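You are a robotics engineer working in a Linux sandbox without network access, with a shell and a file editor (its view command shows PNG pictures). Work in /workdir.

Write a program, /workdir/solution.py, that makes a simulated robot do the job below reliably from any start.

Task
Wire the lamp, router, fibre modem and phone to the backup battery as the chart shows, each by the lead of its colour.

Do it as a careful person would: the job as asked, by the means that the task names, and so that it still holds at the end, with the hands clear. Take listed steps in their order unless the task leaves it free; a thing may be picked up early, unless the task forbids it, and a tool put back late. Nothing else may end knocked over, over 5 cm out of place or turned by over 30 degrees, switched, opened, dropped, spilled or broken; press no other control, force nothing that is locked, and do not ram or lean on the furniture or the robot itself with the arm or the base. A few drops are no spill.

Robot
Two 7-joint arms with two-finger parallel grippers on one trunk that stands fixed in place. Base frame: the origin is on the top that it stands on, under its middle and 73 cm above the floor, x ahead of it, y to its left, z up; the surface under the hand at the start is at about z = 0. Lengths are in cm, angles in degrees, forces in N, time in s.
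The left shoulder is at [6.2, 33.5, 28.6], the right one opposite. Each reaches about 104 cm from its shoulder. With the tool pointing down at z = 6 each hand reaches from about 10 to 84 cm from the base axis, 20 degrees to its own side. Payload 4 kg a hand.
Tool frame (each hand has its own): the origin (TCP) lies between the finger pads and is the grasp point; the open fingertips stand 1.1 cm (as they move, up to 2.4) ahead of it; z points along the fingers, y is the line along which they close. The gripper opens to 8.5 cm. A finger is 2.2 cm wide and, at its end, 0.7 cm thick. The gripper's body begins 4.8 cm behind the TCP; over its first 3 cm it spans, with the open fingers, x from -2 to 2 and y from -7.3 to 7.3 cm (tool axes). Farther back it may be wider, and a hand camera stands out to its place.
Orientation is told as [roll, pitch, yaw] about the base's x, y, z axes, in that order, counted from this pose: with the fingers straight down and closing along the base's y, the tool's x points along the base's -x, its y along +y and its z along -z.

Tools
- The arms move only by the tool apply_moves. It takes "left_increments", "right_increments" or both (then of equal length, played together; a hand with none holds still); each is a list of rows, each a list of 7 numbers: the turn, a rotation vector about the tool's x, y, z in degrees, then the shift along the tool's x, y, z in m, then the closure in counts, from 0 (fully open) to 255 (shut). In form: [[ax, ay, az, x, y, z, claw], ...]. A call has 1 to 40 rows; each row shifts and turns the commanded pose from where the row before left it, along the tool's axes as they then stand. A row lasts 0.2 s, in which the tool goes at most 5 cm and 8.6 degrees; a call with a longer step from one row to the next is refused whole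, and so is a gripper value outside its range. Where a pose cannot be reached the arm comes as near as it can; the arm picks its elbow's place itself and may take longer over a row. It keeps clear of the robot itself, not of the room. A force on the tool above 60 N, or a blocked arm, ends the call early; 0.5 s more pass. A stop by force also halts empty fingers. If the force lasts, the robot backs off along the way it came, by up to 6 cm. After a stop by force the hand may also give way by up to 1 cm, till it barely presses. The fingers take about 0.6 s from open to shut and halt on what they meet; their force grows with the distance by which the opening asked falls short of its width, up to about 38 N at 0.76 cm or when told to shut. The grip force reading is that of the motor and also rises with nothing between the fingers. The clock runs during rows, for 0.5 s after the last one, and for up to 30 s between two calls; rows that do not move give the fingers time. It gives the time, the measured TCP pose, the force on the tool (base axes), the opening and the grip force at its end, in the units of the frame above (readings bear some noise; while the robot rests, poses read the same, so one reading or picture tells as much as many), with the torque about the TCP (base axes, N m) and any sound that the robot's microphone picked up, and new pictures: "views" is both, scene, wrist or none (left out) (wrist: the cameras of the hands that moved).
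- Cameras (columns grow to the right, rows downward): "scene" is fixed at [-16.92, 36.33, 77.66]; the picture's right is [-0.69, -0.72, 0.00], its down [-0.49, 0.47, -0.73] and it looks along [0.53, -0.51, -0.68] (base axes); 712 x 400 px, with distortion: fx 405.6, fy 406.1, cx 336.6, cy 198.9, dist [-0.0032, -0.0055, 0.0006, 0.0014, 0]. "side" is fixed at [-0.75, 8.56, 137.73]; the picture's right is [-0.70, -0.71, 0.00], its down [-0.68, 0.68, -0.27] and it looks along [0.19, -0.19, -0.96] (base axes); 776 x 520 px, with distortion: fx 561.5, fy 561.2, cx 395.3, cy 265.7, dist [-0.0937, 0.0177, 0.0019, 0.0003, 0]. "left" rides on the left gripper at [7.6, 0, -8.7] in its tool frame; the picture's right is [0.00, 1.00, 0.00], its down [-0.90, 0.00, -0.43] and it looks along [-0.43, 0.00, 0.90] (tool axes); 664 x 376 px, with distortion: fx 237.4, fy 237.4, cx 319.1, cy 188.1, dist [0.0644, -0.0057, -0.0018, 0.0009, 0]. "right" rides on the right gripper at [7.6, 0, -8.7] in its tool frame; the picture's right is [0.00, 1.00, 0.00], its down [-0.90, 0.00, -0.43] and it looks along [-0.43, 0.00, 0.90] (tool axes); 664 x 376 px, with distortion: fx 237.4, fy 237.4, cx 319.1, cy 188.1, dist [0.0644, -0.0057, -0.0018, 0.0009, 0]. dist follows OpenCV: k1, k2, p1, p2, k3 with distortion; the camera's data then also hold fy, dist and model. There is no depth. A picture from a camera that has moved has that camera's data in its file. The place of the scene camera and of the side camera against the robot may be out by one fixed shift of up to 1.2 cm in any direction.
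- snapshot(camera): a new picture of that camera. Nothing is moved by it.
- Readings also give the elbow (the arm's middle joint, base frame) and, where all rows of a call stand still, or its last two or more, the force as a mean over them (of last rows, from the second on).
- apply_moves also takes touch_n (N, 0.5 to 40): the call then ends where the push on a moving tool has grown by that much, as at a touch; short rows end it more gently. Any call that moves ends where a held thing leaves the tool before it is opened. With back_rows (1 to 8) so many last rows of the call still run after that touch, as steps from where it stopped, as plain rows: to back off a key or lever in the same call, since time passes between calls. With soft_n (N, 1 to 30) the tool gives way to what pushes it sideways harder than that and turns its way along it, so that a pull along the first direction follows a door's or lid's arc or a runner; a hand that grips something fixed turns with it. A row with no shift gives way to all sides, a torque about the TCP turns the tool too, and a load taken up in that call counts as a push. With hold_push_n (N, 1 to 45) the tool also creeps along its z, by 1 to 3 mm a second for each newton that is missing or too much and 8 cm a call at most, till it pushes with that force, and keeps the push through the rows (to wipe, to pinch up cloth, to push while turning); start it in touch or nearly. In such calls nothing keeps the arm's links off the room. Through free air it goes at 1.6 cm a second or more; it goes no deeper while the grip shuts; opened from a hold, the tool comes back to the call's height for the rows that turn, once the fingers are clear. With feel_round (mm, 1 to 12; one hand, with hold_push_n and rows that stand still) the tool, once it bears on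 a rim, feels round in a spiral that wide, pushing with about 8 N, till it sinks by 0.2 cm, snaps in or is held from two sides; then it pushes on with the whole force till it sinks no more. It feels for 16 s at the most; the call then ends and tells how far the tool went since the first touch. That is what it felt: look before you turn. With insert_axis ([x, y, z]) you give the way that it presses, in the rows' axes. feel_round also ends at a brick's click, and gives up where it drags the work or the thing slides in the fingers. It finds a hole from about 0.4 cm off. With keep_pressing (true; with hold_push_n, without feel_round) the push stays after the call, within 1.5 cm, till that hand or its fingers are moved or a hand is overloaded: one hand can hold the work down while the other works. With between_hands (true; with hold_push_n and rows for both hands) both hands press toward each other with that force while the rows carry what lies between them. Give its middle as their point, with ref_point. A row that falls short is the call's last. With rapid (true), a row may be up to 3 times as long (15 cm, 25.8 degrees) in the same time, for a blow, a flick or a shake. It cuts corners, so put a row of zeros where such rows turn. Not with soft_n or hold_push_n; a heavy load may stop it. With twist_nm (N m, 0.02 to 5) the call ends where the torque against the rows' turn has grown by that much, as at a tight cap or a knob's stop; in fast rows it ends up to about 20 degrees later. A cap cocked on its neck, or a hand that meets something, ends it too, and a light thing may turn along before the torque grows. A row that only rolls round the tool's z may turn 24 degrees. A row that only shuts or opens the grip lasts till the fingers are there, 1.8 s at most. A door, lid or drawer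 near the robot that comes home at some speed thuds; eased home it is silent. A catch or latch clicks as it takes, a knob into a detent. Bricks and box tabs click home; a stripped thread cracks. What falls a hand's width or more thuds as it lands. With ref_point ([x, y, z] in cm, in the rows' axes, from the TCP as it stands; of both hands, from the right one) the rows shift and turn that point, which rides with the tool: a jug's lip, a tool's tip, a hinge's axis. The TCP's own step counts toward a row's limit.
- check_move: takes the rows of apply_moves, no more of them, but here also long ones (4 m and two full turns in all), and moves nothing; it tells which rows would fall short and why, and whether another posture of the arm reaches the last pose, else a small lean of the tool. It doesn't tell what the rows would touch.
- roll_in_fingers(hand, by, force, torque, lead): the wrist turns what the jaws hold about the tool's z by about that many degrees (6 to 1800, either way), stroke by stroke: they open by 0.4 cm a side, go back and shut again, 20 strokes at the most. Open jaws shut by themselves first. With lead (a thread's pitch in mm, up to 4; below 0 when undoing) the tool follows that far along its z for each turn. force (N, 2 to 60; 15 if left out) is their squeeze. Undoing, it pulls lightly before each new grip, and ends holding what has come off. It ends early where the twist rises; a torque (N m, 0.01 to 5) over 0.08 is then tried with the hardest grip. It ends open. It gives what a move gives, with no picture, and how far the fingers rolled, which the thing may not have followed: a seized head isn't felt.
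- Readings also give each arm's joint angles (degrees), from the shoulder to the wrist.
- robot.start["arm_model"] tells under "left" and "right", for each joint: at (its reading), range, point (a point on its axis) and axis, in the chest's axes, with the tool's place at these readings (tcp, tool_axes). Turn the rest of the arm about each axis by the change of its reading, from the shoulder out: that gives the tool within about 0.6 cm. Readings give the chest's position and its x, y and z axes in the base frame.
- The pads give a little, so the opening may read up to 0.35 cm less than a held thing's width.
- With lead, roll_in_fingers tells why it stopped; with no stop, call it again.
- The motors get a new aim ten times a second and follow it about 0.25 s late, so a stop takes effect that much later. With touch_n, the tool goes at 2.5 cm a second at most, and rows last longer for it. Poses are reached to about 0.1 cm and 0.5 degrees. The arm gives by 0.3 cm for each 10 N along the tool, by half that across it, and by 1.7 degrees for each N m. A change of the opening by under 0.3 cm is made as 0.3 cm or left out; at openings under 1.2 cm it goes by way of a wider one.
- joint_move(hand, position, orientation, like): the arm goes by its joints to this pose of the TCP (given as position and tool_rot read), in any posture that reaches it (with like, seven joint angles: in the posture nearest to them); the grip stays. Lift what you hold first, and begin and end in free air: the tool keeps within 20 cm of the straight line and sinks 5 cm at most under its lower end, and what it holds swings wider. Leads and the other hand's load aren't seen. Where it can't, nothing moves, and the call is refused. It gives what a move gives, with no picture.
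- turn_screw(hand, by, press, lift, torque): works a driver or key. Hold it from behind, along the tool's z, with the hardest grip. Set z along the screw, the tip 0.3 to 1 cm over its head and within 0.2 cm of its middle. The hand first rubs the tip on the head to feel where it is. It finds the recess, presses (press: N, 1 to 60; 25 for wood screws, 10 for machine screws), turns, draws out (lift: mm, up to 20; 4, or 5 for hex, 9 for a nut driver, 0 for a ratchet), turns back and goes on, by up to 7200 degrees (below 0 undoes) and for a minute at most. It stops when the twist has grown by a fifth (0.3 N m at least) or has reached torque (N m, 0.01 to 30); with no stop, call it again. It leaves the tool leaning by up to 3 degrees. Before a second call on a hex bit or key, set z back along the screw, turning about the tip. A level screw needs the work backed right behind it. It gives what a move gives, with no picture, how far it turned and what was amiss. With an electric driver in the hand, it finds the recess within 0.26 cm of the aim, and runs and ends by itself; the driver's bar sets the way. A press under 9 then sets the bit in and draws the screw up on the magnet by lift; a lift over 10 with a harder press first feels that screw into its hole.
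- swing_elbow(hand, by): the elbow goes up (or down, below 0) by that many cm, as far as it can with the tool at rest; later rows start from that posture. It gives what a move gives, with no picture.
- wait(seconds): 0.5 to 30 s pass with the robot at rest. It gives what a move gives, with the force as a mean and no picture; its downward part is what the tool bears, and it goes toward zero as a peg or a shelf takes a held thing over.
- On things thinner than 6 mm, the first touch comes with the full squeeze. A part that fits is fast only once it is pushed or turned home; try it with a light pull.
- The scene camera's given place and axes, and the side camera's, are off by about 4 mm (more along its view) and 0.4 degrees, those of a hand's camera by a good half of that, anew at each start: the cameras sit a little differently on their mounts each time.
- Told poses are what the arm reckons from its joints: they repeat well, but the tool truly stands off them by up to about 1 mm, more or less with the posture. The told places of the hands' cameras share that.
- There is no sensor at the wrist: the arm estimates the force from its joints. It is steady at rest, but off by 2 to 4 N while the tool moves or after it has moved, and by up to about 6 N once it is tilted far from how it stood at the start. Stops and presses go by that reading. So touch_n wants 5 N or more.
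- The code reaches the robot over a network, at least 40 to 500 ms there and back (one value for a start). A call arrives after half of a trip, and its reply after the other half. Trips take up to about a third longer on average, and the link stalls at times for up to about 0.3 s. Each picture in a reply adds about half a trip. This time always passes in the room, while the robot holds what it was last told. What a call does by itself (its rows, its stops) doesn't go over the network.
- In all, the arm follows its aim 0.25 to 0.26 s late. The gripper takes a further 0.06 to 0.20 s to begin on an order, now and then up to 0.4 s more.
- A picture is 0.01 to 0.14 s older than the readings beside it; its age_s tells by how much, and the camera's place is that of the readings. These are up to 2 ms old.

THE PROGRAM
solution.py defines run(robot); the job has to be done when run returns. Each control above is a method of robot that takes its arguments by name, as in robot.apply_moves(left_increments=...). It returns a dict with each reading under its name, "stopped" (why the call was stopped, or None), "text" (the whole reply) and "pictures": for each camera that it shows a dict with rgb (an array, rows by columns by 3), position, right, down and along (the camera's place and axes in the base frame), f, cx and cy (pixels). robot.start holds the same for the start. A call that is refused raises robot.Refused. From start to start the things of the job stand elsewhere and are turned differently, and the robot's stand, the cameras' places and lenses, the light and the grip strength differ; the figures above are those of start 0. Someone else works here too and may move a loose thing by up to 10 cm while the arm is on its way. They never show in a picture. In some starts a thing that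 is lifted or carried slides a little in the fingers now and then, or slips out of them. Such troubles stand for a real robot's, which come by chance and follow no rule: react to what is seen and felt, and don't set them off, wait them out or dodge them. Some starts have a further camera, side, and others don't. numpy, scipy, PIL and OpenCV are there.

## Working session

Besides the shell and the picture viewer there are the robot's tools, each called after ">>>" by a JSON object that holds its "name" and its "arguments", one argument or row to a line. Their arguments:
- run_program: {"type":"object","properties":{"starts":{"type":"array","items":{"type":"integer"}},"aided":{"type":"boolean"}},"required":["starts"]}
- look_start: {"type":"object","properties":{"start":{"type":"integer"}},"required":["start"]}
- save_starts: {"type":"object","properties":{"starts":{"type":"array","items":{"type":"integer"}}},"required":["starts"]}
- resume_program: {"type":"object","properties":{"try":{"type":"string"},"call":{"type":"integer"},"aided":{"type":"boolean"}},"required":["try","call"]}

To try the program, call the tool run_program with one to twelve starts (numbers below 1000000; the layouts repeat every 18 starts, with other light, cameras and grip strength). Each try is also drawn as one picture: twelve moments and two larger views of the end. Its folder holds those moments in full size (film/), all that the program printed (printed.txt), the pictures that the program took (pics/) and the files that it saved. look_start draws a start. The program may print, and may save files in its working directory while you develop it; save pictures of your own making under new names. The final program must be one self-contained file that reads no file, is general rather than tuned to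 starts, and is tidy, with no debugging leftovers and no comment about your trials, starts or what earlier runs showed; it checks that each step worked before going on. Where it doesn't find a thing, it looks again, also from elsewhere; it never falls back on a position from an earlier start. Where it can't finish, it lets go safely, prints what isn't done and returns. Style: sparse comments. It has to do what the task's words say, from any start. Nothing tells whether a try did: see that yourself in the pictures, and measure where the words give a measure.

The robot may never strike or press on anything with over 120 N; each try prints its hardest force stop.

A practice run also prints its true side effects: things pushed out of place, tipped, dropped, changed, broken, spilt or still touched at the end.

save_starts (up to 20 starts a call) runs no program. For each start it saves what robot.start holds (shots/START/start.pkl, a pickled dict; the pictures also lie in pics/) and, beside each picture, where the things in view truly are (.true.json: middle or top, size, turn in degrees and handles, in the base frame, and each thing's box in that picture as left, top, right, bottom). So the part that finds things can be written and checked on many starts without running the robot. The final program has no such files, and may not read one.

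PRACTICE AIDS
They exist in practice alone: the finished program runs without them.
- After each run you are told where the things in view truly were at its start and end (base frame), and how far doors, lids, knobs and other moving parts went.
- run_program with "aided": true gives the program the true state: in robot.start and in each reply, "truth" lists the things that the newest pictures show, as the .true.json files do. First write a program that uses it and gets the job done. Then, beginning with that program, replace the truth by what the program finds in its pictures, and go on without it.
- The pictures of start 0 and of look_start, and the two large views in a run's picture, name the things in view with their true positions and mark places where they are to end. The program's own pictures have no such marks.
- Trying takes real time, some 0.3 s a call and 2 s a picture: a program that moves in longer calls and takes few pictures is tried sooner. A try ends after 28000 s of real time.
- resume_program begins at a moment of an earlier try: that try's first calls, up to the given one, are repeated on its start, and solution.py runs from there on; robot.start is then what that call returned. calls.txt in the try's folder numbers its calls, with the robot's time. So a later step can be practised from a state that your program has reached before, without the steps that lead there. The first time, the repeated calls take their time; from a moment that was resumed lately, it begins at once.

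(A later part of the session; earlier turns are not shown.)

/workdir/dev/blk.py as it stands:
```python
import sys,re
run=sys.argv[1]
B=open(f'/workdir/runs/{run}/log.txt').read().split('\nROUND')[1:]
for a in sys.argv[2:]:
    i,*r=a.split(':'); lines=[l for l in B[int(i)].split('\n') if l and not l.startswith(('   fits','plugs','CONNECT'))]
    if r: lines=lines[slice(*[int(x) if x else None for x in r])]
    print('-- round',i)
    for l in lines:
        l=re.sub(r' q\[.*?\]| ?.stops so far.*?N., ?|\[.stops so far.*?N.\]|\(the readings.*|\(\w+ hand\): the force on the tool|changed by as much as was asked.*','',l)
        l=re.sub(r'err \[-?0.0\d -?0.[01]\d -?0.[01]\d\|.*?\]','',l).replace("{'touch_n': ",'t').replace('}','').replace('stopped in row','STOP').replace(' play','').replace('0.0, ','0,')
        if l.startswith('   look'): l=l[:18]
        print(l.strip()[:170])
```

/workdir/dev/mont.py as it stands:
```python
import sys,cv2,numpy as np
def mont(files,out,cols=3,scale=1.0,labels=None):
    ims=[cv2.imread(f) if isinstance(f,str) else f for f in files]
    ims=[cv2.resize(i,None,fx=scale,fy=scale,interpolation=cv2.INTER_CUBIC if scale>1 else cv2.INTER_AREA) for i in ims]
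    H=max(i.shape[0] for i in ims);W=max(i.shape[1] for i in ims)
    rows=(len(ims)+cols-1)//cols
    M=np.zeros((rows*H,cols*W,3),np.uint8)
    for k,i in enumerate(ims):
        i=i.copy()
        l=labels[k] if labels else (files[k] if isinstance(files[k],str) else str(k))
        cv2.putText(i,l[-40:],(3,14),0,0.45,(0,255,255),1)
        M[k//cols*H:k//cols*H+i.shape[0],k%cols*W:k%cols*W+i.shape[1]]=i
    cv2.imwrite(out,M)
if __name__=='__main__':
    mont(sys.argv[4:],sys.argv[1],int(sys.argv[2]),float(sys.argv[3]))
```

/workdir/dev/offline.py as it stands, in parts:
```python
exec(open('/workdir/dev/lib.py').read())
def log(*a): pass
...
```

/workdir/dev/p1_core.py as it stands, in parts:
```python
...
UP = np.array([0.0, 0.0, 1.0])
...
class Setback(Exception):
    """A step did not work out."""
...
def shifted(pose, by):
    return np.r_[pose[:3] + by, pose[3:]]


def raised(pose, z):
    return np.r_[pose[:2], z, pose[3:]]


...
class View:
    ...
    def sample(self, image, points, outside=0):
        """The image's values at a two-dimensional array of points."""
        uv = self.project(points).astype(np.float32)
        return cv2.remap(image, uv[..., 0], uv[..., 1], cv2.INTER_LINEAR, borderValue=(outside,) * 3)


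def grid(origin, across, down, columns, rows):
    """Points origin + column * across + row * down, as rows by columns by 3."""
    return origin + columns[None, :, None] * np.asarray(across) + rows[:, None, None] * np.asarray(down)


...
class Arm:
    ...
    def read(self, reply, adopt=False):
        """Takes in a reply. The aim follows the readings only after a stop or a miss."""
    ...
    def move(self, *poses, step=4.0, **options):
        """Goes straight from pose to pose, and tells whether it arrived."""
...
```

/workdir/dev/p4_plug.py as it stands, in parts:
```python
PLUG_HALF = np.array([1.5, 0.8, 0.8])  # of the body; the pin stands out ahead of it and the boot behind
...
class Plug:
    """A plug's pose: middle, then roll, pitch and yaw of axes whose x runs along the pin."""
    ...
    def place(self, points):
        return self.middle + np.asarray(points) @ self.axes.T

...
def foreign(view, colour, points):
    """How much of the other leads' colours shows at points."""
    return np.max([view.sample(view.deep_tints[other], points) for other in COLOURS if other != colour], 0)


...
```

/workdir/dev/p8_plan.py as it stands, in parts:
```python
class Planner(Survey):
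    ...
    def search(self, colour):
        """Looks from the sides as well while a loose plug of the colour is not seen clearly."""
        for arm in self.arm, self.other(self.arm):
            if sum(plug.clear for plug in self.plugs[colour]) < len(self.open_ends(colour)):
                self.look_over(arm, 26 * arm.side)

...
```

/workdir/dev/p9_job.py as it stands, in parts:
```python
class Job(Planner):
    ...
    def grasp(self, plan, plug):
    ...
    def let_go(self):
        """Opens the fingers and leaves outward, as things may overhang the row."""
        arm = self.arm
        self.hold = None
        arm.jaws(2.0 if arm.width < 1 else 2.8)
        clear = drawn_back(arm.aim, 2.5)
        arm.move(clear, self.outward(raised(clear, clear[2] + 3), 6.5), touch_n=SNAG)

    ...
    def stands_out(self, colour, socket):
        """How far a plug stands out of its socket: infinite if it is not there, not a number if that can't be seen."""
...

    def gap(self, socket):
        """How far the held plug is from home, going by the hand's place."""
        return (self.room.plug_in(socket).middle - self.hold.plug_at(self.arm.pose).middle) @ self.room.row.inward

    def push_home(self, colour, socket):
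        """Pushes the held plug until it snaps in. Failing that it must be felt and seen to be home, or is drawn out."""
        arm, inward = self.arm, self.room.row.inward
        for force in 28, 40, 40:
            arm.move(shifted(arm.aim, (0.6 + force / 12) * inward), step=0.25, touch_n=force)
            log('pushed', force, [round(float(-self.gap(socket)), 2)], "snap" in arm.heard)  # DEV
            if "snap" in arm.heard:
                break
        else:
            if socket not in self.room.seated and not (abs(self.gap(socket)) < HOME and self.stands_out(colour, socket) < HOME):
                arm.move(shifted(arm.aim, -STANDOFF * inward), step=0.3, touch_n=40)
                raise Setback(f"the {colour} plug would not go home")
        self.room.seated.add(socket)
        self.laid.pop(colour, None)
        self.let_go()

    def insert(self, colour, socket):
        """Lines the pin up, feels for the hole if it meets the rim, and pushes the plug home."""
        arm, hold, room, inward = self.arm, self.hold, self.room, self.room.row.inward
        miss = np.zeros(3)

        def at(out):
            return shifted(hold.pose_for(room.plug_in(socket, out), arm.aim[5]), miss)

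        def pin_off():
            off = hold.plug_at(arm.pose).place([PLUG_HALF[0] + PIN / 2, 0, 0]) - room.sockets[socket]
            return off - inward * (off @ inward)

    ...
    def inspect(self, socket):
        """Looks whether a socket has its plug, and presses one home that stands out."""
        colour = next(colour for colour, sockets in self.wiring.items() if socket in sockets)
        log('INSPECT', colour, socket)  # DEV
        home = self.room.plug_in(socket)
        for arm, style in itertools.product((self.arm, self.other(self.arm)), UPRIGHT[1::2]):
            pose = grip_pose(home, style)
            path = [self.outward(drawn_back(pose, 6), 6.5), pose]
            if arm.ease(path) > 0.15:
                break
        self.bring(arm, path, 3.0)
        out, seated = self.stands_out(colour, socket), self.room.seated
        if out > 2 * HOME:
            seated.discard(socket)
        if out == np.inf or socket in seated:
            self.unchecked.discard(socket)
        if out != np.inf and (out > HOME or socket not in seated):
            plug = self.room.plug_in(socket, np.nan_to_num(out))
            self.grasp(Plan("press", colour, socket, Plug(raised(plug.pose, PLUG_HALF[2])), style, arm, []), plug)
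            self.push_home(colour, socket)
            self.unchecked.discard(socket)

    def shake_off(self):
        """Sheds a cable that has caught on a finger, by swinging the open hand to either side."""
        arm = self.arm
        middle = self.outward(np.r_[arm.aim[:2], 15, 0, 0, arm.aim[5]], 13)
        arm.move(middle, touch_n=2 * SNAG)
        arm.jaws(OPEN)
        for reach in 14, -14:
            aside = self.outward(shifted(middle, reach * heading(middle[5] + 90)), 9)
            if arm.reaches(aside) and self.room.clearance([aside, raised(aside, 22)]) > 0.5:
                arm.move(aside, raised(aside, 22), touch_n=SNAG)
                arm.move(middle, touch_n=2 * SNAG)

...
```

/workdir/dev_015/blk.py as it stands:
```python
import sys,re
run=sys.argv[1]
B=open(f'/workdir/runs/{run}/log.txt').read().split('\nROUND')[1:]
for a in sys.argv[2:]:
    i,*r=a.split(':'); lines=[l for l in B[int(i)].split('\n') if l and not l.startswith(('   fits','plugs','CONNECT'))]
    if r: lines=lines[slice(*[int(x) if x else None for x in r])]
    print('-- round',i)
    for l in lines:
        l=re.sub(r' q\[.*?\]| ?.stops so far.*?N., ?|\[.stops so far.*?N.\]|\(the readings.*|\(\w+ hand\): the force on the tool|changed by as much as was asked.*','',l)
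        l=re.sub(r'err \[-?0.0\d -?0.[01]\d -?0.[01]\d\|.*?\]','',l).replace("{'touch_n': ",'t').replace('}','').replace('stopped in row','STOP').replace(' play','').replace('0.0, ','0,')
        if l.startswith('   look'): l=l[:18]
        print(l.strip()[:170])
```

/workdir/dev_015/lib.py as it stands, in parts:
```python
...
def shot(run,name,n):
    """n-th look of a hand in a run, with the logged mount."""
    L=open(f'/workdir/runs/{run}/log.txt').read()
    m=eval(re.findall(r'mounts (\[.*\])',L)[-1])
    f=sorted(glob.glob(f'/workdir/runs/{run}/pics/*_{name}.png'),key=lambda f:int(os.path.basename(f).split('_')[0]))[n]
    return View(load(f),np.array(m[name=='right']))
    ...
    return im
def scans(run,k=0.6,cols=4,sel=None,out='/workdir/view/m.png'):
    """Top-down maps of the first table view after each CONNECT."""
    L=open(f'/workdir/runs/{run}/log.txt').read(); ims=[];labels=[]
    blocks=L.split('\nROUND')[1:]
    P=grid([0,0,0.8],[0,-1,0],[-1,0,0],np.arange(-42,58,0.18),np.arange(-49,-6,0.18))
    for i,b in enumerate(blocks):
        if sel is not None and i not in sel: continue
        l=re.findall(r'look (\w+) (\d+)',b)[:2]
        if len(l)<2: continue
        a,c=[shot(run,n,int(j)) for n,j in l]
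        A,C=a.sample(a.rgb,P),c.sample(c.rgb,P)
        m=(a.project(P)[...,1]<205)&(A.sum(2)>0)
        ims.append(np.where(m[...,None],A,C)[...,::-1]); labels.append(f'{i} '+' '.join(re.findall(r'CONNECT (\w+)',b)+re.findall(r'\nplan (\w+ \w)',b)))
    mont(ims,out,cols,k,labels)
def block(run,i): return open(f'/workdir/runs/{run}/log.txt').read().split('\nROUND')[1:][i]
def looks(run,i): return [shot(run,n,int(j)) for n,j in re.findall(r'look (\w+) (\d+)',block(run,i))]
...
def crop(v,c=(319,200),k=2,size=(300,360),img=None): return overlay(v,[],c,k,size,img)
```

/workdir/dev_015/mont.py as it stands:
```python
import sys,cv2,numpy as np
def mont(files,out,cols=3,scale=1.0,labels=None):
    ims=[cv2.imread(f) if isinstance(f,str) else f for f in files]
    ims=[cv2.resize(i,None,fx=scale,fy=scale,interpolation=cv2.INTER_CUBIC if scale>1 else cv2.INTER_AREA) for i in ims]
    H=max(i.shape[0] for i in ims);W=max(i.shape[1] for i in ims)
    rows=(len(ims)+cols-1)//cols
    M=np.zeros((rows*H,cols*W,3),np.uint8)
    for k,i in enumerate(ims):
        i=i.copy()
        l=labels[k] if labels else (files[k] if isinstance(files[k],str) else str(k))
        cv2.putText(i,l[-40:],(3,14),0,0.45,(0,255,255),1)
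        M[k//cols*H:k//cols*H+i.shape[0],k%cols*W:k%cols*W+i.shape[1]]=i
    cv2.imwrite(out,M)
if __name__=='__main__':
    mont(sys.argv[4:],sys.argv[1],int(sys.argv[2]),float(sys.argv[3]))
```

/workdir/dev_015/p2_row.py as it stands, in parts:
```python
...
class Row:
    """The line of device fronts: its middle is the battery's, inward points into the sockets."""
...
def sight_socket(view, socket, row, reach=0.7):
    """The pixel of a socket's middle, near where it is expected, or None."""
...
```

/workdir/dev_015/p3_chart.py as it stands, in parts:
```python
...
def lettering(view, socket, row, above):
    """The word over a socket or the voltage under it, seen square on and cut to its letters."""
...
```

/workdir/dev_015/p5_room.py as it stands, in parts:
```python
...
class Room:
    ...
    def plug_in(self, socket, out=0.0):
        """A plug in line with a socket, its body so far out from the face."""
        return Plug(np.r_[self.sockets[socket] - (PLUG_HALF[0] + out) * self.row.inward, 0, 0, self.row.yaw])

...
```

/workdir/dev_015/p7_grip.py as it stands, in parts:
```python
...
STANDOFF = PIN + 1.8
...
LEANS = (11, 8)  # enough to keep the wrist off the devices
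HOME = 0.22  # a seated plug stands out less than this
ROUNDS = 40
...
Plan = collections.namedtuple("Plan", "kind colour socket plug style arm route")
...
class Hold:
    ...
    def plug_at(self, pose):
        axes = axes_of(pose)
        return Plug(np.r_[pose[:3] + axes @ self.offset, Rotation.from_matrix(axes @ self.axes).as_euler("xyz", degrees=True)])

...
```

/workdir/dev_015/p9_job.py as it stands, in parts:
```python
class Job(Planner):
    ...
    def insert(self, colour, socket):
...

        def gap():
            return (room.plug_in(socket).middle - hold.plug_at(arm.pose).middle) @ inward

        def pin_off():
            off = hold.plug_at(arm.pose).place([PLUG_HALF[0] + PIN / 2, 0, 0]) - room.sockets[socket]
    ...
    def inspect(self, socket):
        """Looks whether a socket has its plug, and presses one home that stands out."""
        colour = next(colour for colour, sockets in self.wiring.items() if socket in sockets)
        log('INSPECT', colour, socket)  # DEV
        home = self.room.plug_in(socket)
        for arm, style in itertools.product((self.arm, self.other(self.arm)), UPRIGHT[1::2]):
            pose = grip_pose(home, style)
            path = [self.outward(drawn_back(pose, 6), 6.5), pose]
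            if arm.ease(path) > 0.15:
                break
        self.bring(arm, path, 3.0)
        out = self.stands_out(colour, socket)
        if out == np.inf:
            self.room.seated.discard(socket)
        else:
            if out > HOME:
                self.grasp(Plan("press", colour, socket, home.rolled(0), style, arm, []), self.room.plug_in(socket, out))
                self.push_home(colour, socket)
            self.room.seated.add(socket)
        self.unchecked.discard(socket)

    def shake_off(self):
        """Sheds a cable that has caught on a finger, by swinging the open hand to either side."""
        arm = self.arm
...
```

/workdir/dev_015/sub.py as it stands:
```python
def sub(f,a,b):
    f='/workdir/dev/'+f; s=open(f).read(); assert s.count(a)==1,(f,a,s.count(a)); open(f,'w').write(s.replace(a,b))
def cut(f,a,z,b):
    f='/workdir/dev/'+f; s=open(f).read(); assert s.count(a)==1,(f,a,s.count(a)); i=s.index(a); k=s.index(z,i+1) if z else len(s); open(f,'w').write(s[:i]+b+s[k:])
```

```bash
cd /workdir; python3 dev/rep.py 016 36 43 47 41 37 | grep -E "^==|I[0-9]|P40" | cut -c1-330
```

```text
== start 36 L 0 [] t 1253 All four leads are plugged in.
11 B6 direct R (31,-3,-93) l8^ g.07,-.05 ih-.35,-.17 T-1.62 FELT-.58,-.13,.03 P28:-.19 P40:-.10 P40:-.07 S-.05 S-.05f0.88
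20 R1 direct L (32,-25,90) l8 z1.15 p21 g-.15,.17 ih-.05,.01,.03 T-.47 P28:.25* S-.05 I4 S.23 P28:-.20 P40:-.16 P40:-.12 I5 S.07 I0 S.07 I1 S-.03 I2 S.09 I3 S.27 P28:-.04 P40:.03 P40:.08 I6 S.09 I7 S-.21
== start 37 L 1 [] t 731 All four leads are plugged in.
8 R1 direct R (19,4,-105) l11 g-.09,.05 ih.08,-.01,.05 T-.76 FELT-.56,.11,-.01 P28:.07* S I7 S.01 I6 S-.07 I3 S.11 I2 S.07 I1 S I0 S.13 I5 S.11 I4 S.29 P28:-.25 P40:-.21 P40:-.14
== start 41 L 5 ['SURVEY the chart could not be matched to the labels', 'SURVEY the chart could not be matched to the labels'] t 1124 All four leads are plugged in.
11 R1 direct R (19,4,-93) l11 g.01,-.01 ih.08,.13,-.05 T-.78 FELT-.55,.02,.04 P28:.01* S.03 I7 S-.11 I6 S-.15 I3 S.35 P28:-.06 P40:-.02 P40:.03 I2 S.01 I1 S.01 I0 S.15 I5 S-.05 I4 S.23 P28:-.10 P40:-.06 P40:.02
== start 43 L 7 [] t 799 All four leads are plugged in.
11 R1 direct R (20,-10,-53) l11 g-.01,-.09 ih-.01,.01,-.03 T-.89 FELT-.49,-.02,.02 P28:.08* S-.01 I7 S-.01 I6 S-.33 I3 S.01 I2 S.23 P28:-.21 P40:-.16 P40:-.13 I1 S-.01 I0 S.03 I5 S-.21f0.92 I4 S.23 P28:-.18 P40:-.10 P40:-.05
== start 47 L 11 [] t 968 All four leads are plugged in.
10 R1 direct R (25,12,-98) l11 g-.01,-.07 ih-.02,-.01,.13 T-.72 P28:-.00* S.15 I7 S.09 I6 S1.55 P28:-.76 P40:-.72 P40:-.69 <pop> !! the blue plug would not go home I3 S.21f0.56 I2 S-.05 I1 S.07 I0 S-.03 I5 S-.15 I4 S.19
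11 B6 direct L (39,-27,-15) l11 g.13,-.07 ih-.07,.17,-.25 T-.70 P28:-.05* S-.01 I4 S.15 I5 S-.09 I0 S.11 I1 S-.01 I2 S-.05 I3 S.19f0.70 I6 S-.11 I7 S.07
```

View /workdir/runs/016_start36/film.png

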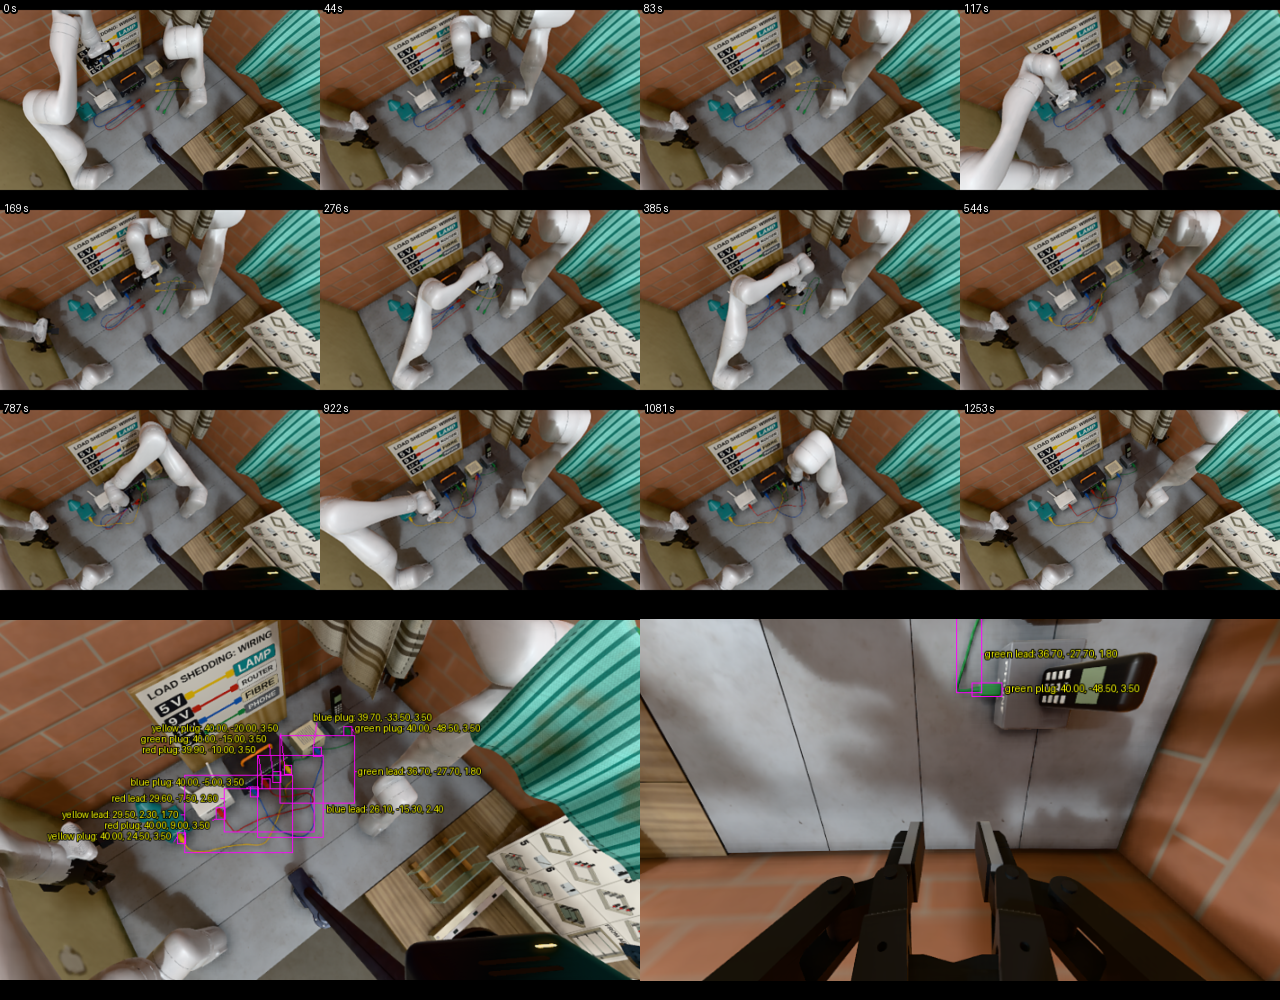

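```bash
cd /workdir; python3 - <<'E'
exec(open('/workdir/dev/lib.py').read())
V=looks('016_start36',11)
ims=[crop(v,(319,190),2.2,(300,330)) for v in V[-5:]]; lab=[f'36 r11 {k}' for k in range(5)]
b=block('016_start47',10); i=b.index('INSPECT blue 6')
for n,j in re.findall(r'look (\w+) (\d+)',b[i:])[:1]:
    ims.append(crop(shot('016_start47',n,int(j)),(319,170),2.2,(300,330))); lab.append('47 I6')
b=block('016_start43',11); i=b.index('INSPECT blue 6')
for n,j in re.findall(r'look (\w+) (\d+)',b[i:])[:1]:
    ims.append(crop(shot('016_start43',n,int(j)),(319,170),2.2,(300,330))); lab.append('43 I6')
b=block('016_start36',20); i=b.index('INSPECT blue 6')
for n,j in re.findall(r'look (\w+) (\d+)',b[i:])[:1]:
    ims.append(crop(shot('016_start36',n,int(j)),(319,170),2.2,(300,330))); lab.append('36 I6')
mont(ims,'/workdir/view/m.png',4,1,lab)
E
```

```text
(no output)
```

View /workdir/view/m.png

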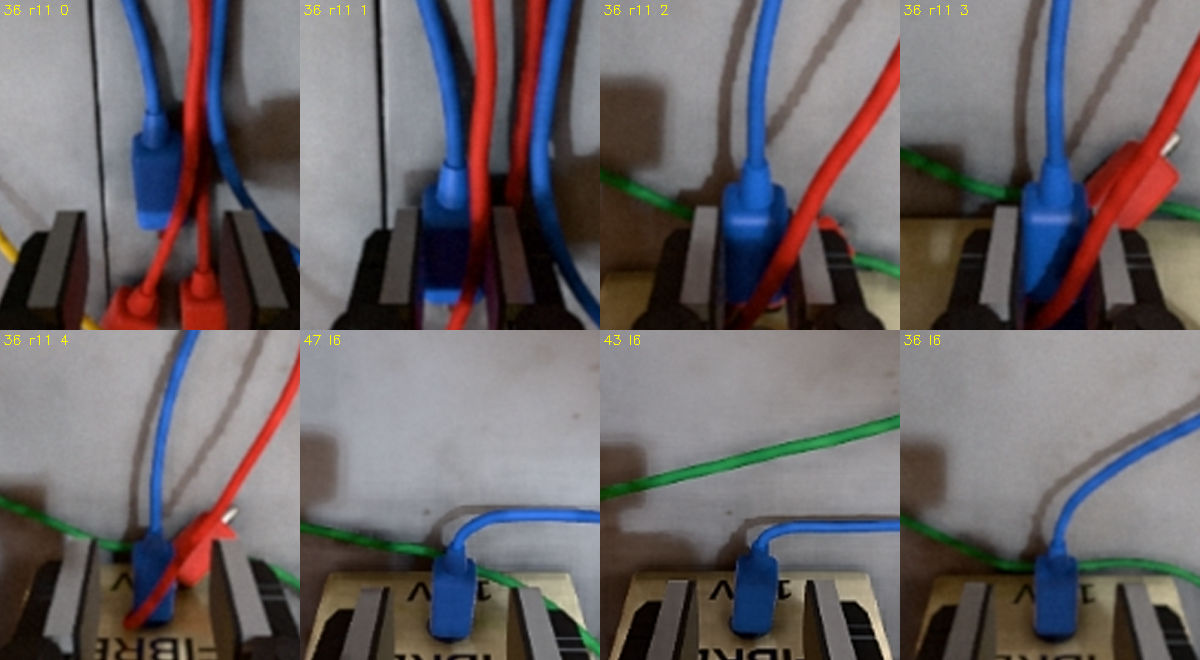

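```bash
cd /workdir; cat > /tmp/t3.py <<'E'
exec(open('/workdir/dev/lib.py').read())
def log(*a): pass
R=[]
for f in sorted(glob.glob('/workdir/runs/01[56]_*/log.txt')):
    run=f.split('/')[-2]; L=open(f).read()
    S=np.array(eval(re.findall(r'sockets (\[.*\]) yaw',L)[-1]))
    for i,b in enumerate(L.split('\nROUND')[1:]):
        h=re.search(r'\ninhand \[(.*?)\]',b)
        if not h: continue
        sock=int(re.search(r'socket (\d)\n',b)[1]); colour=re.findall(r'CONNECT (\w+)',b)[-1]
        n,j=re.findall(r'look (\w+) (\d+)',b[:h.start()])[-1]
        v=shot(run,n,int(j)); P=Plug(np.r_[S[sock]-[1.5+STANDOFF,0,0],0,0,0])
        front=foreign(v,colour,P.place([[[x,y,0.8] for x in (0.9,1.2,1.5,1.8) for y in np.linspace(-0.5,0.5,7)]])).mean()
        rest=b[h.end():].split('INSPECT')[0]
        o=' '.join(f'{a}:{g}{"*"*(t=="T")}' for a,g,t in re.findall(r'pushed (\d+) \[(.*?)\] (\w)',rest))
        sb=re.search(r'SETBACK (.*)',rest); T=re.search(r'touch \[ *(\S+)',rest)
        R.append((front,run,i,colour[0],h[1],T[1] if T else '',o,sb[1][:30] if sb else '',v))
R.sort(key=lambda r:-r[0])
print(len(R))
for r in R[:16]: print(f'{r[0]:.2f}',*r[1:-1])
mont([crop(r[-1],(319,205),2,(200,230)) for r in R[:12]],'/workdir/view/m.png',6,1,[f'{r[1][9:]} {r[2]} {r[0]:.2f}' for r in R[:12]])
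E
python3 /tmp/t3.py | cut -c1-150
```

```text
200
0.59 015_start13 6 r -0.02   nan -0.05  1.   -0.59 28:0.04* 
0.59 016_start36 11 b -0.35   nan -0.17  1.   -1.62 28:-0.19 40:-0.1 40:-0.07 
0.49 015_start33 6 r -0.04   nan -0.13  1.   -0.79 28:-0.0* 
0.35 016_start41 9 b  0.04 -0.33 -0.01  1.   -0.96 28:-0.01* 
0.34 015_start29 14 r -0.02   nan  0.07  1.   -0.95 28:-0.4 
0.33 015_start13 14 b -0.04 -0.09 -0.09  1.   -0.82 28:-0.09* 
0.30 016_start47 7 b -0.04 -0.01 -0.09  1.   -0.57 28:0.0* 
0.30 016_start44 6 b  0.06 -0.03 -0.09  1.   -0.78 28:-0.48 40:-0.09* 
0.29 015_start23 16 b -0.09 -0.07  0.05  1.   -0.82 28:0.08* 
0.28 015_start28 8 b -0.02 -0.21  0.09  1.   -0.45 28:0.18* 
0.27 016_start46 10 b -0.   -0.17  0.05  1.   -0.68 28:0.18* 
0.26 016_start38 10 b  0.1  -0.15 -0.07  1.   -0.66 28:0.08* 
0.25 015_start35 17 b -0.09 -0.15  0.01  1.   -0.66 28:0.09* 
0.22 015_start30 8 b -0.06 -0.13 -0.01  1.   -0.56 28:0.02* 
0.22 015_start0 10 b -0.06 -0.11 -0.05  1.   -0.52 28:0.1* 
0.22 016_start45 10 r -0.3    nan -0.09  1.   -0.58 28:0.07* 
```

View /workdir/view/m.png

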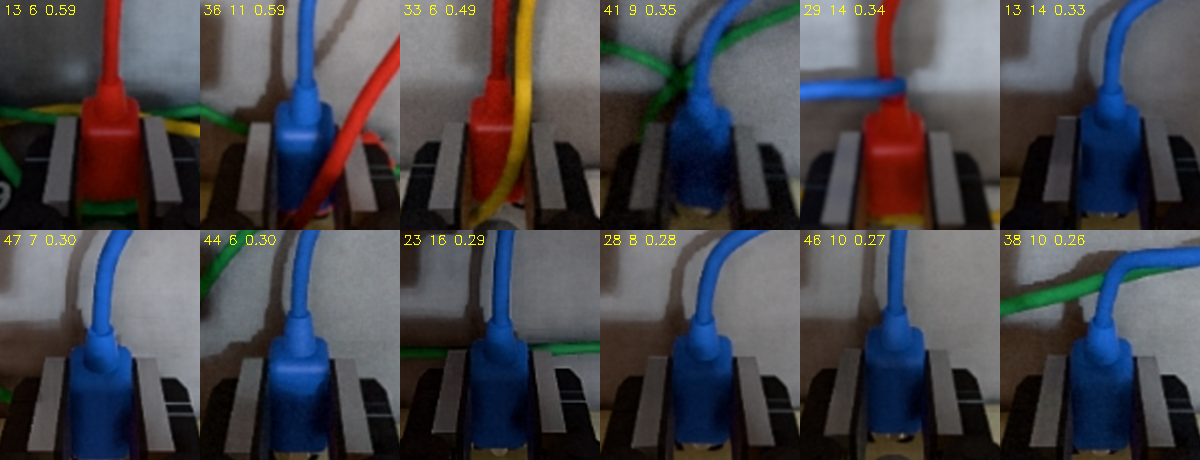

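```bash
cd /workdir; python3 - <<'E'
exec(open('/workdir/dev/sub.py').read())
cut('p9_job.py','    def gap(self','    def insert(','''    def push_home(self, colour, socket):
        """Pushes the held plug until it snaps in. One that has never snapped is drawn out again."""
        arm, inward = self.arm, self.room.row.inward
        for force in 28, 40, 40:
            arm.move(shifted(arm.aim, (0.6 + force / 12) * inward), step=0.25, touch_n=force)
            log('pushed', force, [round(float((self.hold.plug_at(arm.pose).middle - self.room.plug_in(socket).middle) @ inward), 2)], "snap" in arm.heard)  # DEV
            if "snap" in arm.heard:
                self.room.seated.add(socket)
                self.laid.pop(colour, None)
                break
        if socket not in self.room.seated:
            arm.move(shifted(arm.aim, -STANDOFF * inward), step=0.3, touch_n=40)
            raise Setback(f"the {colour} plug would not go home")
        self.let_go()

''')
s=open('/workdir/dev/p9_job.py').read().replace('self.gap(socket)','gap()'); open('/workdir/dev/p9_job.py','w').write(s)
sub('p9_job.py','''        def pin_off():''','''        def gap():
            return (room.plug_in(socket).middle - hold.plug_at(arm.pose).middle) @ inward

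        def pin_off():''')
cut('p9_job.py','        out, seated = self.stands_out(colour, socket)','    def shake_off','''        out = self.stands_out(colour, socket)
        if out == np.inf:
            self.room.seated.discard(socket)
        elif out > HOME or socket not in self.room.seated:
            if socket in self.room.seated:
                self.unchecked.discard(socket)
            plug = self.room.plug_in(socket, np.nan_to_num(out))
            self.grasp(Plan("press", colour, socket, Plug(raised(plug.pose, PLUG_HALF[2])), style, arm, []), plug)
            self.push_home(colour, socket)
        self.unchecked.discard(socket)

''')
sub('p7_grip.py','HOME = 0.22  # a seated plug stands out less than this','HOME = 0.3  # a seated plug seems to stand out less than this')
E
grep -E "^(wiring|SURVEY|sockets|no pose|look failed)" runs/016_start41/log.txt | cut -c1-200; grep -h "^wiring" runs/01[56]_*/log.txt | awk '{print $6, $11}' | cut -c1-5,18-26 | tr '\n' ';'; cat dev/p3_chart.py
```

```text
sockets [[46.35, 0.1, 3.51], [46.36, -4.88, 3.5], [46.38, -9.86, 3.5], [46.39, -14.83, 3.5]] yaw 0.14305583881112516
sockets [[46.46, 0.08, 3.49], [46.45, -4.93, 3.49], [46.43, -9.94, 3.5], [46.42, -14.94, 3.5], [46.38, 29.56, 3.5], [46.4, 14.05, 3.51], [46.4, -28.43, 3.5], [46.41, -43.4, 3.5]] yaw 0.011661383402979
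wiring (3, 1, 0, 2) 0.2309392533789807 (0, 1, 2, 3) 1.2201919293022598
wiring (3, 1, 0, 2) 0.2216141522622892 (0, 1, 2, 3) 1.2292671063391225
no pose [ 34.44  14.57  36.     0.   -48.   -26.39]
wiring (3, 1, 0, 2) 0.18176266748393255 (0, 1, 2, 3) 1.2385060260321845
SURVEY the chart could not be matched to the labels
sockets [[46.45, 0.05, 3.5], [46.44, -4.96, 3.49], [46.43, -9.97, 3.5], [46.43, -14.97, 3.5]] yaw -0.0890130364434809
sockets [[46.43, 0.08, 3.5], [46.43, -4.93, 3.49], [46.43, -9.93, 3.5], [46.43, -14.94, 3.49], [46.34, 29.53, 3.51], [46.38, 14.04, 3.51], [46.41, -28.43, 3.5], [46.45, -43.43, 3.5]] yaw 0.07061817502
wiring (3, 1, 0, 2) 0.2195586735853663 (0, 1, 2, 3) 1.2455632476523704
wiring (3, 1, 0, 2) 0.19389941177349934 (0, 1, 2, 3) 1.2630681947017344
no pose [ 34.4   14.55  36.     0.   -48.   -26.33]
wiring (3, 1, 0, 2) 0.15498522367192313 (0, 1, 2, 3) 1.2191705895588543
SURVEY the chart could not be matched to the labels
sockets [[46.47, 0.05, 3.5], [46.47, -4.97, 3.5], [46.46, -9.98, 3.51], [46.46, -14.98, 3.49]] yaw -0.0455703904338607
sockets [[46.46, 0.05, 3.5], [46.45, -4.95, 3.49], [46.44, -9.95, 3.5], [46.44, -14.95, 3.49], [46.4, 29.53, 3.51], [46.41, 14.02, 3.51], [46.43, -28.45, 3.5], [46.44, -43.45, 3.5]] yaw 0.031553581079
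wiring (3, 1, 0, 2) 0.2045887639320254 (0, 1, 2, 3) 1.4988195970138722
look failed the right hand could not rise
look failed the right hand fell short
0.20427 1.1183;0.21898 1.3561;0.17735 1.4616;0.2379 1.45098;0.2333 1.27494;0.24204 1.4174;0.2478 1.29830;0.21894 1.3522;0.23745 1.1497;0.1821 1.38246;0.23038 1.4250;0.22376 1.3656;0.20333 1.3800;0.2632 1.27889;0.232 1.406174;0.2593 1.55245;0.256 1.366497;0.2307 1.22019;0.2212 1.22926;0.18155 1.2385;0.2193 1.24556;0.19334 1.2630;0.15413 1.2191;0.2044 1.49881;0.22618 1.4052;0.24368 1.2810;0.23747 1.1513;0.21415 1.4269;0.22762 1.4137;0.18748 1.4609;COLOURS = ("yellow", "red", "blue", "green")


def tints(rgb, dark=0.55):
    """For each lead colour, how much of each pixel it covers: 0 to 1. Colours darker than dark count for less."""
    image = cv2.GaussianBlur(rgb.astype(np.float32), (0, 0), 0.6)
    top, low = image.max(2), image.min(2)
    plain = (top - low < 0.22 * top) & (top > 70) & (top < 245)
    cast = np.median(image[plain], 0) if plain.mean() > 0.03 else np.full(3, 80.0)
    image *= cast.mean() / cast
    r, g, b = image.transpose(2, 0, 1)
    top = np.maximum(image.max(2), dark * cast.mean()) + 12
    measures = {"yellow": (np.minimum(r, g) - b - 0.6 * np.abs(g - 0.8 * r), 0.14, 0.44),
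                "red": (r - np.maximum(g, b), 0.20, 0.62),
                "blue": (b - np.maximum(r, g), 0.08, 0.42),
                "green": (g - np.maximum(r, b), 0.03, 0.33)}
    return {name: np.clip((excess / top - a) / (z - a), 0, 1) for name, (excess, a, z) in measures.items()}


def chart_lines(flat):
    """The box (left, top, width, height) of each colour's line, where all four lie under each other."""
    found = []
    for tint in tints(flat).values():
        boxes = cv2.connectedComponentsWithStats((tint > 0.7).astype(np.uint8))[2][1:]
        found.append([box[:4] for box in boxes if 70 < box[2] < 300 and box[2] > 3.5 * box[3]])
    for boxes in itertools.product(*found):
        left, top, width, height = np.array(boxes).T
        gaps = np.diff(np.sort(top + height / 2))
        if max(np.ptp(left), np.ptp(left + width)) < 0.15 * width.mean() and gaps.min() > 0.7 * gaps.max():
            return dict(zip(COLOURS, boxes)), gaps.mean()
    return None, None


def strokes(patch):
    """A picture of print without its lighting."""
    patch = np.log(patch + 25)
    return patch - cv2.GaussianBlur(patch, (0, 0), 5)


def lettering(view, socket, row, above):
    """The word over a socket or the voltage under it, seen square on and cut to its letters."""
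    half, heights = (4.1, np.arange(2.9, 1.3, -0.05)) if above else (2.3, np.arange(-1.2, -2.9, -0.05))
    patch = view.sample(grey(view, 0.3), grid(socket, -row.along, UP, np.arange(-half, half, 0.05), heights), np.nan)
    if np.isnan(patch).any():
        return None
    patch = strokes(patch)
    ink = patch.std(0)
    runs = ndimage.label(ndimage.maximum_filter1d(ink > 0.4 * np.percentile(ink, 85), 9 if above else 15))[0]
    middle = runs[len(runs) // 2]
    columns = np.flatnonzero(runs == middle)
    return patch[:, columns[2]:columns[-2]] if middle and len(columns) > 40 else None


def likeness(tag, words, share):
    """How well the best view of a word, light on dark or the reverse, fits a tag over the first share of its length."""
    best = 0.0
    for word in words:
        whole = (0.0, 0.0)
        for scale in np.arange(0.7, 1.5, 0.02):
            sized = cv2.resize(word, None, fx=scale, fy=scale)
            rows, columns = sized.shape
            if rows <= tag.shape[0] and columns <= tag.shape[1]:
                fits = cv2.matchTemplate(tag, sized, cv2.TM_CCOEFF_NORMED)
                i, j = np.unravel_index(np.abs(fits).argmax(), fits.shape)
                part = (slice(rows // 7, -rows // 7), slice(columns // 14, int(share * columns)))
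                fit = np.corrcoef(tag[i:i + rows, j:j + columns][part].ravel(), sized[part].ravel())[0, 1]
                whole = max(whole, (abs(fits[i, j]), abs(fit)))
        best = max(best, whole[1])
    return best


def pairing(scores):
    """The best column for each row, and by how much that beats any other pairing."""
    rows = range(len(scores))
    ranked = sorted(itertools.permutations(rows), key=lambda columns: -scores[rows, columns].sum())
    return ranked[0], scores[rows, ranked[0]].sum() - scores[rows, ranked[1]].sum()


def read_chart(view, room, views):
    """How well each colour's tags on the chart match the labels of the outlets and of the devices, or None."""
    row, count = room.row, len(OUTLETS)
    flat = view.sample(view.rgb, grid(row.at(-20, 0, 0), -row.along, UP, np.arange(-45, 45, 0.1), np.arange(60, 0, -0.1)))
    lines, pitch = chart_lines(flat)
    if lines is None:
        return None
    flat = flat.astype(np.float32).mean(2)
    volts, names = [], []
    for socket in room.sockets:
        near = sorted(views, key=lambda other: np.linalg.norm(other.position - socket))
        near = list(itertools.islice((other for other in near if sight_socket(other, socket, row, 0.3) is not None), 4))
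        for words, above in (volts, False), (names, True):
            words.append([word for other in near if (word := lettering(other, socket, row, above)) is not None])
    outlets, devices = [], []
    for left, top, width, height in lines.values():
        band = flat[int(top + height / 2 - 0.5 * pitch):int(top + height / 2 + 0.5 * pitch)]
        volt, name = [strokes(cv2.resize(band[:, max(int(a), 0):int(b)], None, fx=55 / pitch, fy=55 / pitch))
                      for a, b in ((left - 0.75 * width, left), (left + width, left + 1.95 * width))]
        by_volts = np.array([likeness(volt, words, 0.5) for words in volts])
        outlets.append(by_volts[:count])
        devices.append(by_volts[count:] + [likeness(name, words, 0.95) for words in names[count:]])
    log('chart', np.c_[outlets, devices].round(2))  # DEV
    return np.array([outlets, devices])
```

```bash
cd /workdir; python3 dev/blk.py 016_start41 3 | tail -8 | cut -c1-200; python3 dev/blk.py 016_start41 4 | head -12 | cut -c1-200
```

```text
gripped [0.09  nan 1.  ]
t554 r [30.43 -3.08 7.07|0 -11 126] err [-0.28 -0.09 -0.61|0.8 0.4 0.4] F [-0.3 -0.1 0.1] w1.71 t14
SETBACK the right hand fell short
t558 r [24.52 -5.75 8.50|-1 -11 127] err [1.65 0.80 0.09|-0.2 0.0 -0.4] F [4.0 4.5 -0.8] w1.71 t14 ["STOP 4
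t560 r [26.05 -5.05 5.76|-0 -11 127]  F [1.9 2.7 -0.7] w1.71 t14
t562 r [26.05 -5.05 3.86|-0 -11 127] err [-0.11 0.05 0.12|-0.2 -0.3 -0.1] F [2.8 2.3 0.8] w1.71 t7
t563 r [26.05 -5.05 3.86|-0 -11 127] err [-0.23 -0.09 0.01|0.0 -0.2 -0.2] F [0.1 0.2 1.0] w2.76
t565 r [26.32 -5.45 9.32|-0 -11 127] err [-0.10 -0.01 0.06|-0.3 -0.1 -0.2] F [1.4 1.0 -1.3] w2.79 t14
-- round 4
t567 r [26.32 -5.45 12.00|-0 -11 127] err [0.32 -0.04 -0.06|-0.5 0.1 -0.6] F [8.1 0.3 -4.4] w2.88 t14
t569 r [26.45 -5.46 31.00|0 0 126] err [3.30 0.44 -12.13|-1.7 -4.0 -2.8] F [8.5 3.4 -9.7] w3.27  ['STOP 4  passed its limit at 84 N
look failed the right hand could not rise
SETBACK the right hand could not rise
SETBACK shake off
t572 r [29.75 -5.02 15.00|0 0 124] err [-0.26 0.09 0.26|0.0 -0.6 0.5] F [-1.1 -1.1 1.6] w2.79 t28
t573 r [29.75 -5.02 15.00|0 0 124] err [-0.25 0.09 0.29|-0.1 -0.6 0.5] F [-1.1 -1.0 1.7] w8.52
t582 r [18.10 -12.79 22.00|0 0 124] err [-0.18 -0.03 0.28|-0.1 -0.6 0.5] F [-1.2 0.3 0.8] w8.52 t14
t589 r [29.75 -5.02 15.00|0 0 124] err [-0.25 0.04 0.27|0.0 -0.6 0.5] F [-0.9 -0.8 1.6] w8.52 t28
t596 r [37.44 2.75 22.00|0 0 124] err [-0.27 0.06 0.33|-0.1 -0.6 0.5] F [-0.3 1.0 0.6] w8.52 t14
t602 r [29.75 -5.02 15.00|0 0 124] err [-0.26 0.07 0.38|-0.1 -0.6 0.5] F [-0.7 0.8 0.6] w8.52 t28
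```

```bash
cd /workdir; grep -A3 "^chart" runs/016_start41/log.txt | head -16; python3 - <<'E'
import re,glob,numpy as np
for f in sorted(glob.glob('/workdir/runs/01[256]_*/log.txt')):
    L=open(f).read()
    m=re.search(r'chart (\[\[.*?\]\])',L,re.S)
    a=np.array(re.findall(r'\d\.\d*',m[1]),float).reshape(4,8)
    print(f.split('/')[-2][4:].replace('start','s'),a[range(4),[3,1,0,2]].min(),a[range(4),[4,5,6,7]].min(),end=' | ')
print()
for f in sorted(glob.glob('/workdir/runs/01[56]_*/log.txt')):
    for l in open(f):
        if 'passed its limit' in l: print(f.split('/')[-2],l[:60],re.search(r'limit at (\d+)',l)[1],re.search(r'\] (\{.*?\}| ) ',l[100:])[1])
E
```

```text
chart [[0.46 0.68 0.82 0.97 1.93 0.31 0.71 1.14]
 [0.57 0.94 0.68 0.67 1.06 0.89 1.02 1.05]
 [0.98 0.61 0.43 0.4  0.72 0.46 1.81 0.84]
 [0.5  0.73 0.96 0.87 1.27 0.4  1.   1.88]]
--
chart [[0.47 0.68 0.81 0.97 1.94 0.3  0.73 1.1 ]
 [0.56 0.97 0.65 0.66 1.05 0.94 1.02 1.03]
 [0.97 0.6  0.44 0.41 0.76 0.46 1.78 0.82]
 [0.5  0.72 0.93 0.87 1.29 0.4  1.04 1.87]]
--
chart [[0.28 0.55 0.59 0.6  1.36 0.29 0.68 1.  ]
 [0.56 0.96 0.67 0.65 1.06 0.92 1.04 1.06]
 [0.98 0.6  0.42 0.4  0.74 0.44 1.82 0.84]
 [0.48 0.74 0.95 0.86 1.31 0.41 1.02 1.9 ]]
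--
chart [[0.45 0.7  0.81 0.95 1.95 0.3  0.68 1.19]
s0 0.97 1.7 | s1 0.97 1.77 | s13 0.96 0.89 | s3 0.96 1.81 | s4 0.97 1.84 | s6 0.95 1.78 | s7 0.94 1.67 | s9 0.96 1.78 | s0 0.96 1.7 | s13 0.96 1.7 | s19 0.95 1.67 | s23 0.94 1.86 | s26 0.96 1.79 | s28 0.97 1.8 | s29 0.95 1.66 | s30 0.95 1.7 | s32 0.94 1.81 | s33 0.97 1.68 | s34 0.98 1.78 | s35 0.96 1.84 | s36 0.96 1.7 | s37 0.94 1.82 | s38 0.96 1.83 | s39 0.97 1.78 | s40 0.97 1.77 | s41 0.94 0.89 | s42 0.96 1.74 | s43 0.96 1.67 | s44 0.97 1.8 | s45 0.96 1.73 | s46 0.97 1.69 | s47 0.97 1.68 | Traceback (most recent call last):
  File "<stdin>", line 10, in <module>
TypeError: 'NoneType' object is not subscriptable
```

```bash
cd /workdir; grep -c "passed its limit" runs/01[56]_*/log.txt | grep -v ":0"; grep -h "passed its limit" runs/01[56]_*/log.txt | sed -E 's/err.*q\[[^]]*\]//; s/stopped in row.*limit at/LIMIT/' | cut -c1-110; cat > /tmp/t4.py <<'E'
exec(open('/workdir/dev/lib.py').read())
def log(*a): pass
run='016_start41'; L=open(f'/workdir/runs/{run}/log.txt').read(); pre=L[:L.index('\nchart')]
S=np.array(eval(re.findall(r'sockets (\[.*\]) yaw',pre)[-1])); row=Row(S[:4].mean(0),0.0)
V=[shot(run,n,int(j)) for n,j in re.findall(r'look (\w+) (\d+)',pre)][:-1]
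ims=[];lab=[]
for k in 5,6:
  socket=S[k]
  near=sorted(V,key=lambda o:np.linalg.norm(o.position-socket))
  near=[o for o in near if sight_socket(o,socket,row,0.3) is not None][:4]
  for o in near:
    im=o.sample(o.rgb,grid(socket,-row.along,UP,np.arange(-5,5,0.04),np.arange(3.6,-3.5,-0.04)))[...,::-1].copy()
    w=[lettering(o,socket,row,a) for a in (False,True)]
    ims.append(im); lab.append(str([None if x is None else x.shape[1] for x in w]))
mont(ims,'/workdir/view/m.png',4,1,lab)
E
python3 /tmp/t4.py
```

```text
runs/015_start29/log.txt:1
runs/016_start41/log.txt:2
   t499 r play [30.80 -11.43 31.00|0 0 58]   ['stops so far: 1, the hardest at 76 N', 'LIMIT 76 N (the reading
   t569 r play [26.45 -5.46 31.00|0 0 126]   ['stops so far: 1, the hardest at 84 N', 'LIMIT 84 N (the reading
   t1114 l play [48.09 29.53 5.30|-0 -11 0]  {'touch_n': 40} ['stops so far: 2, the hardest at 84 N', 'LIMIT 6
```

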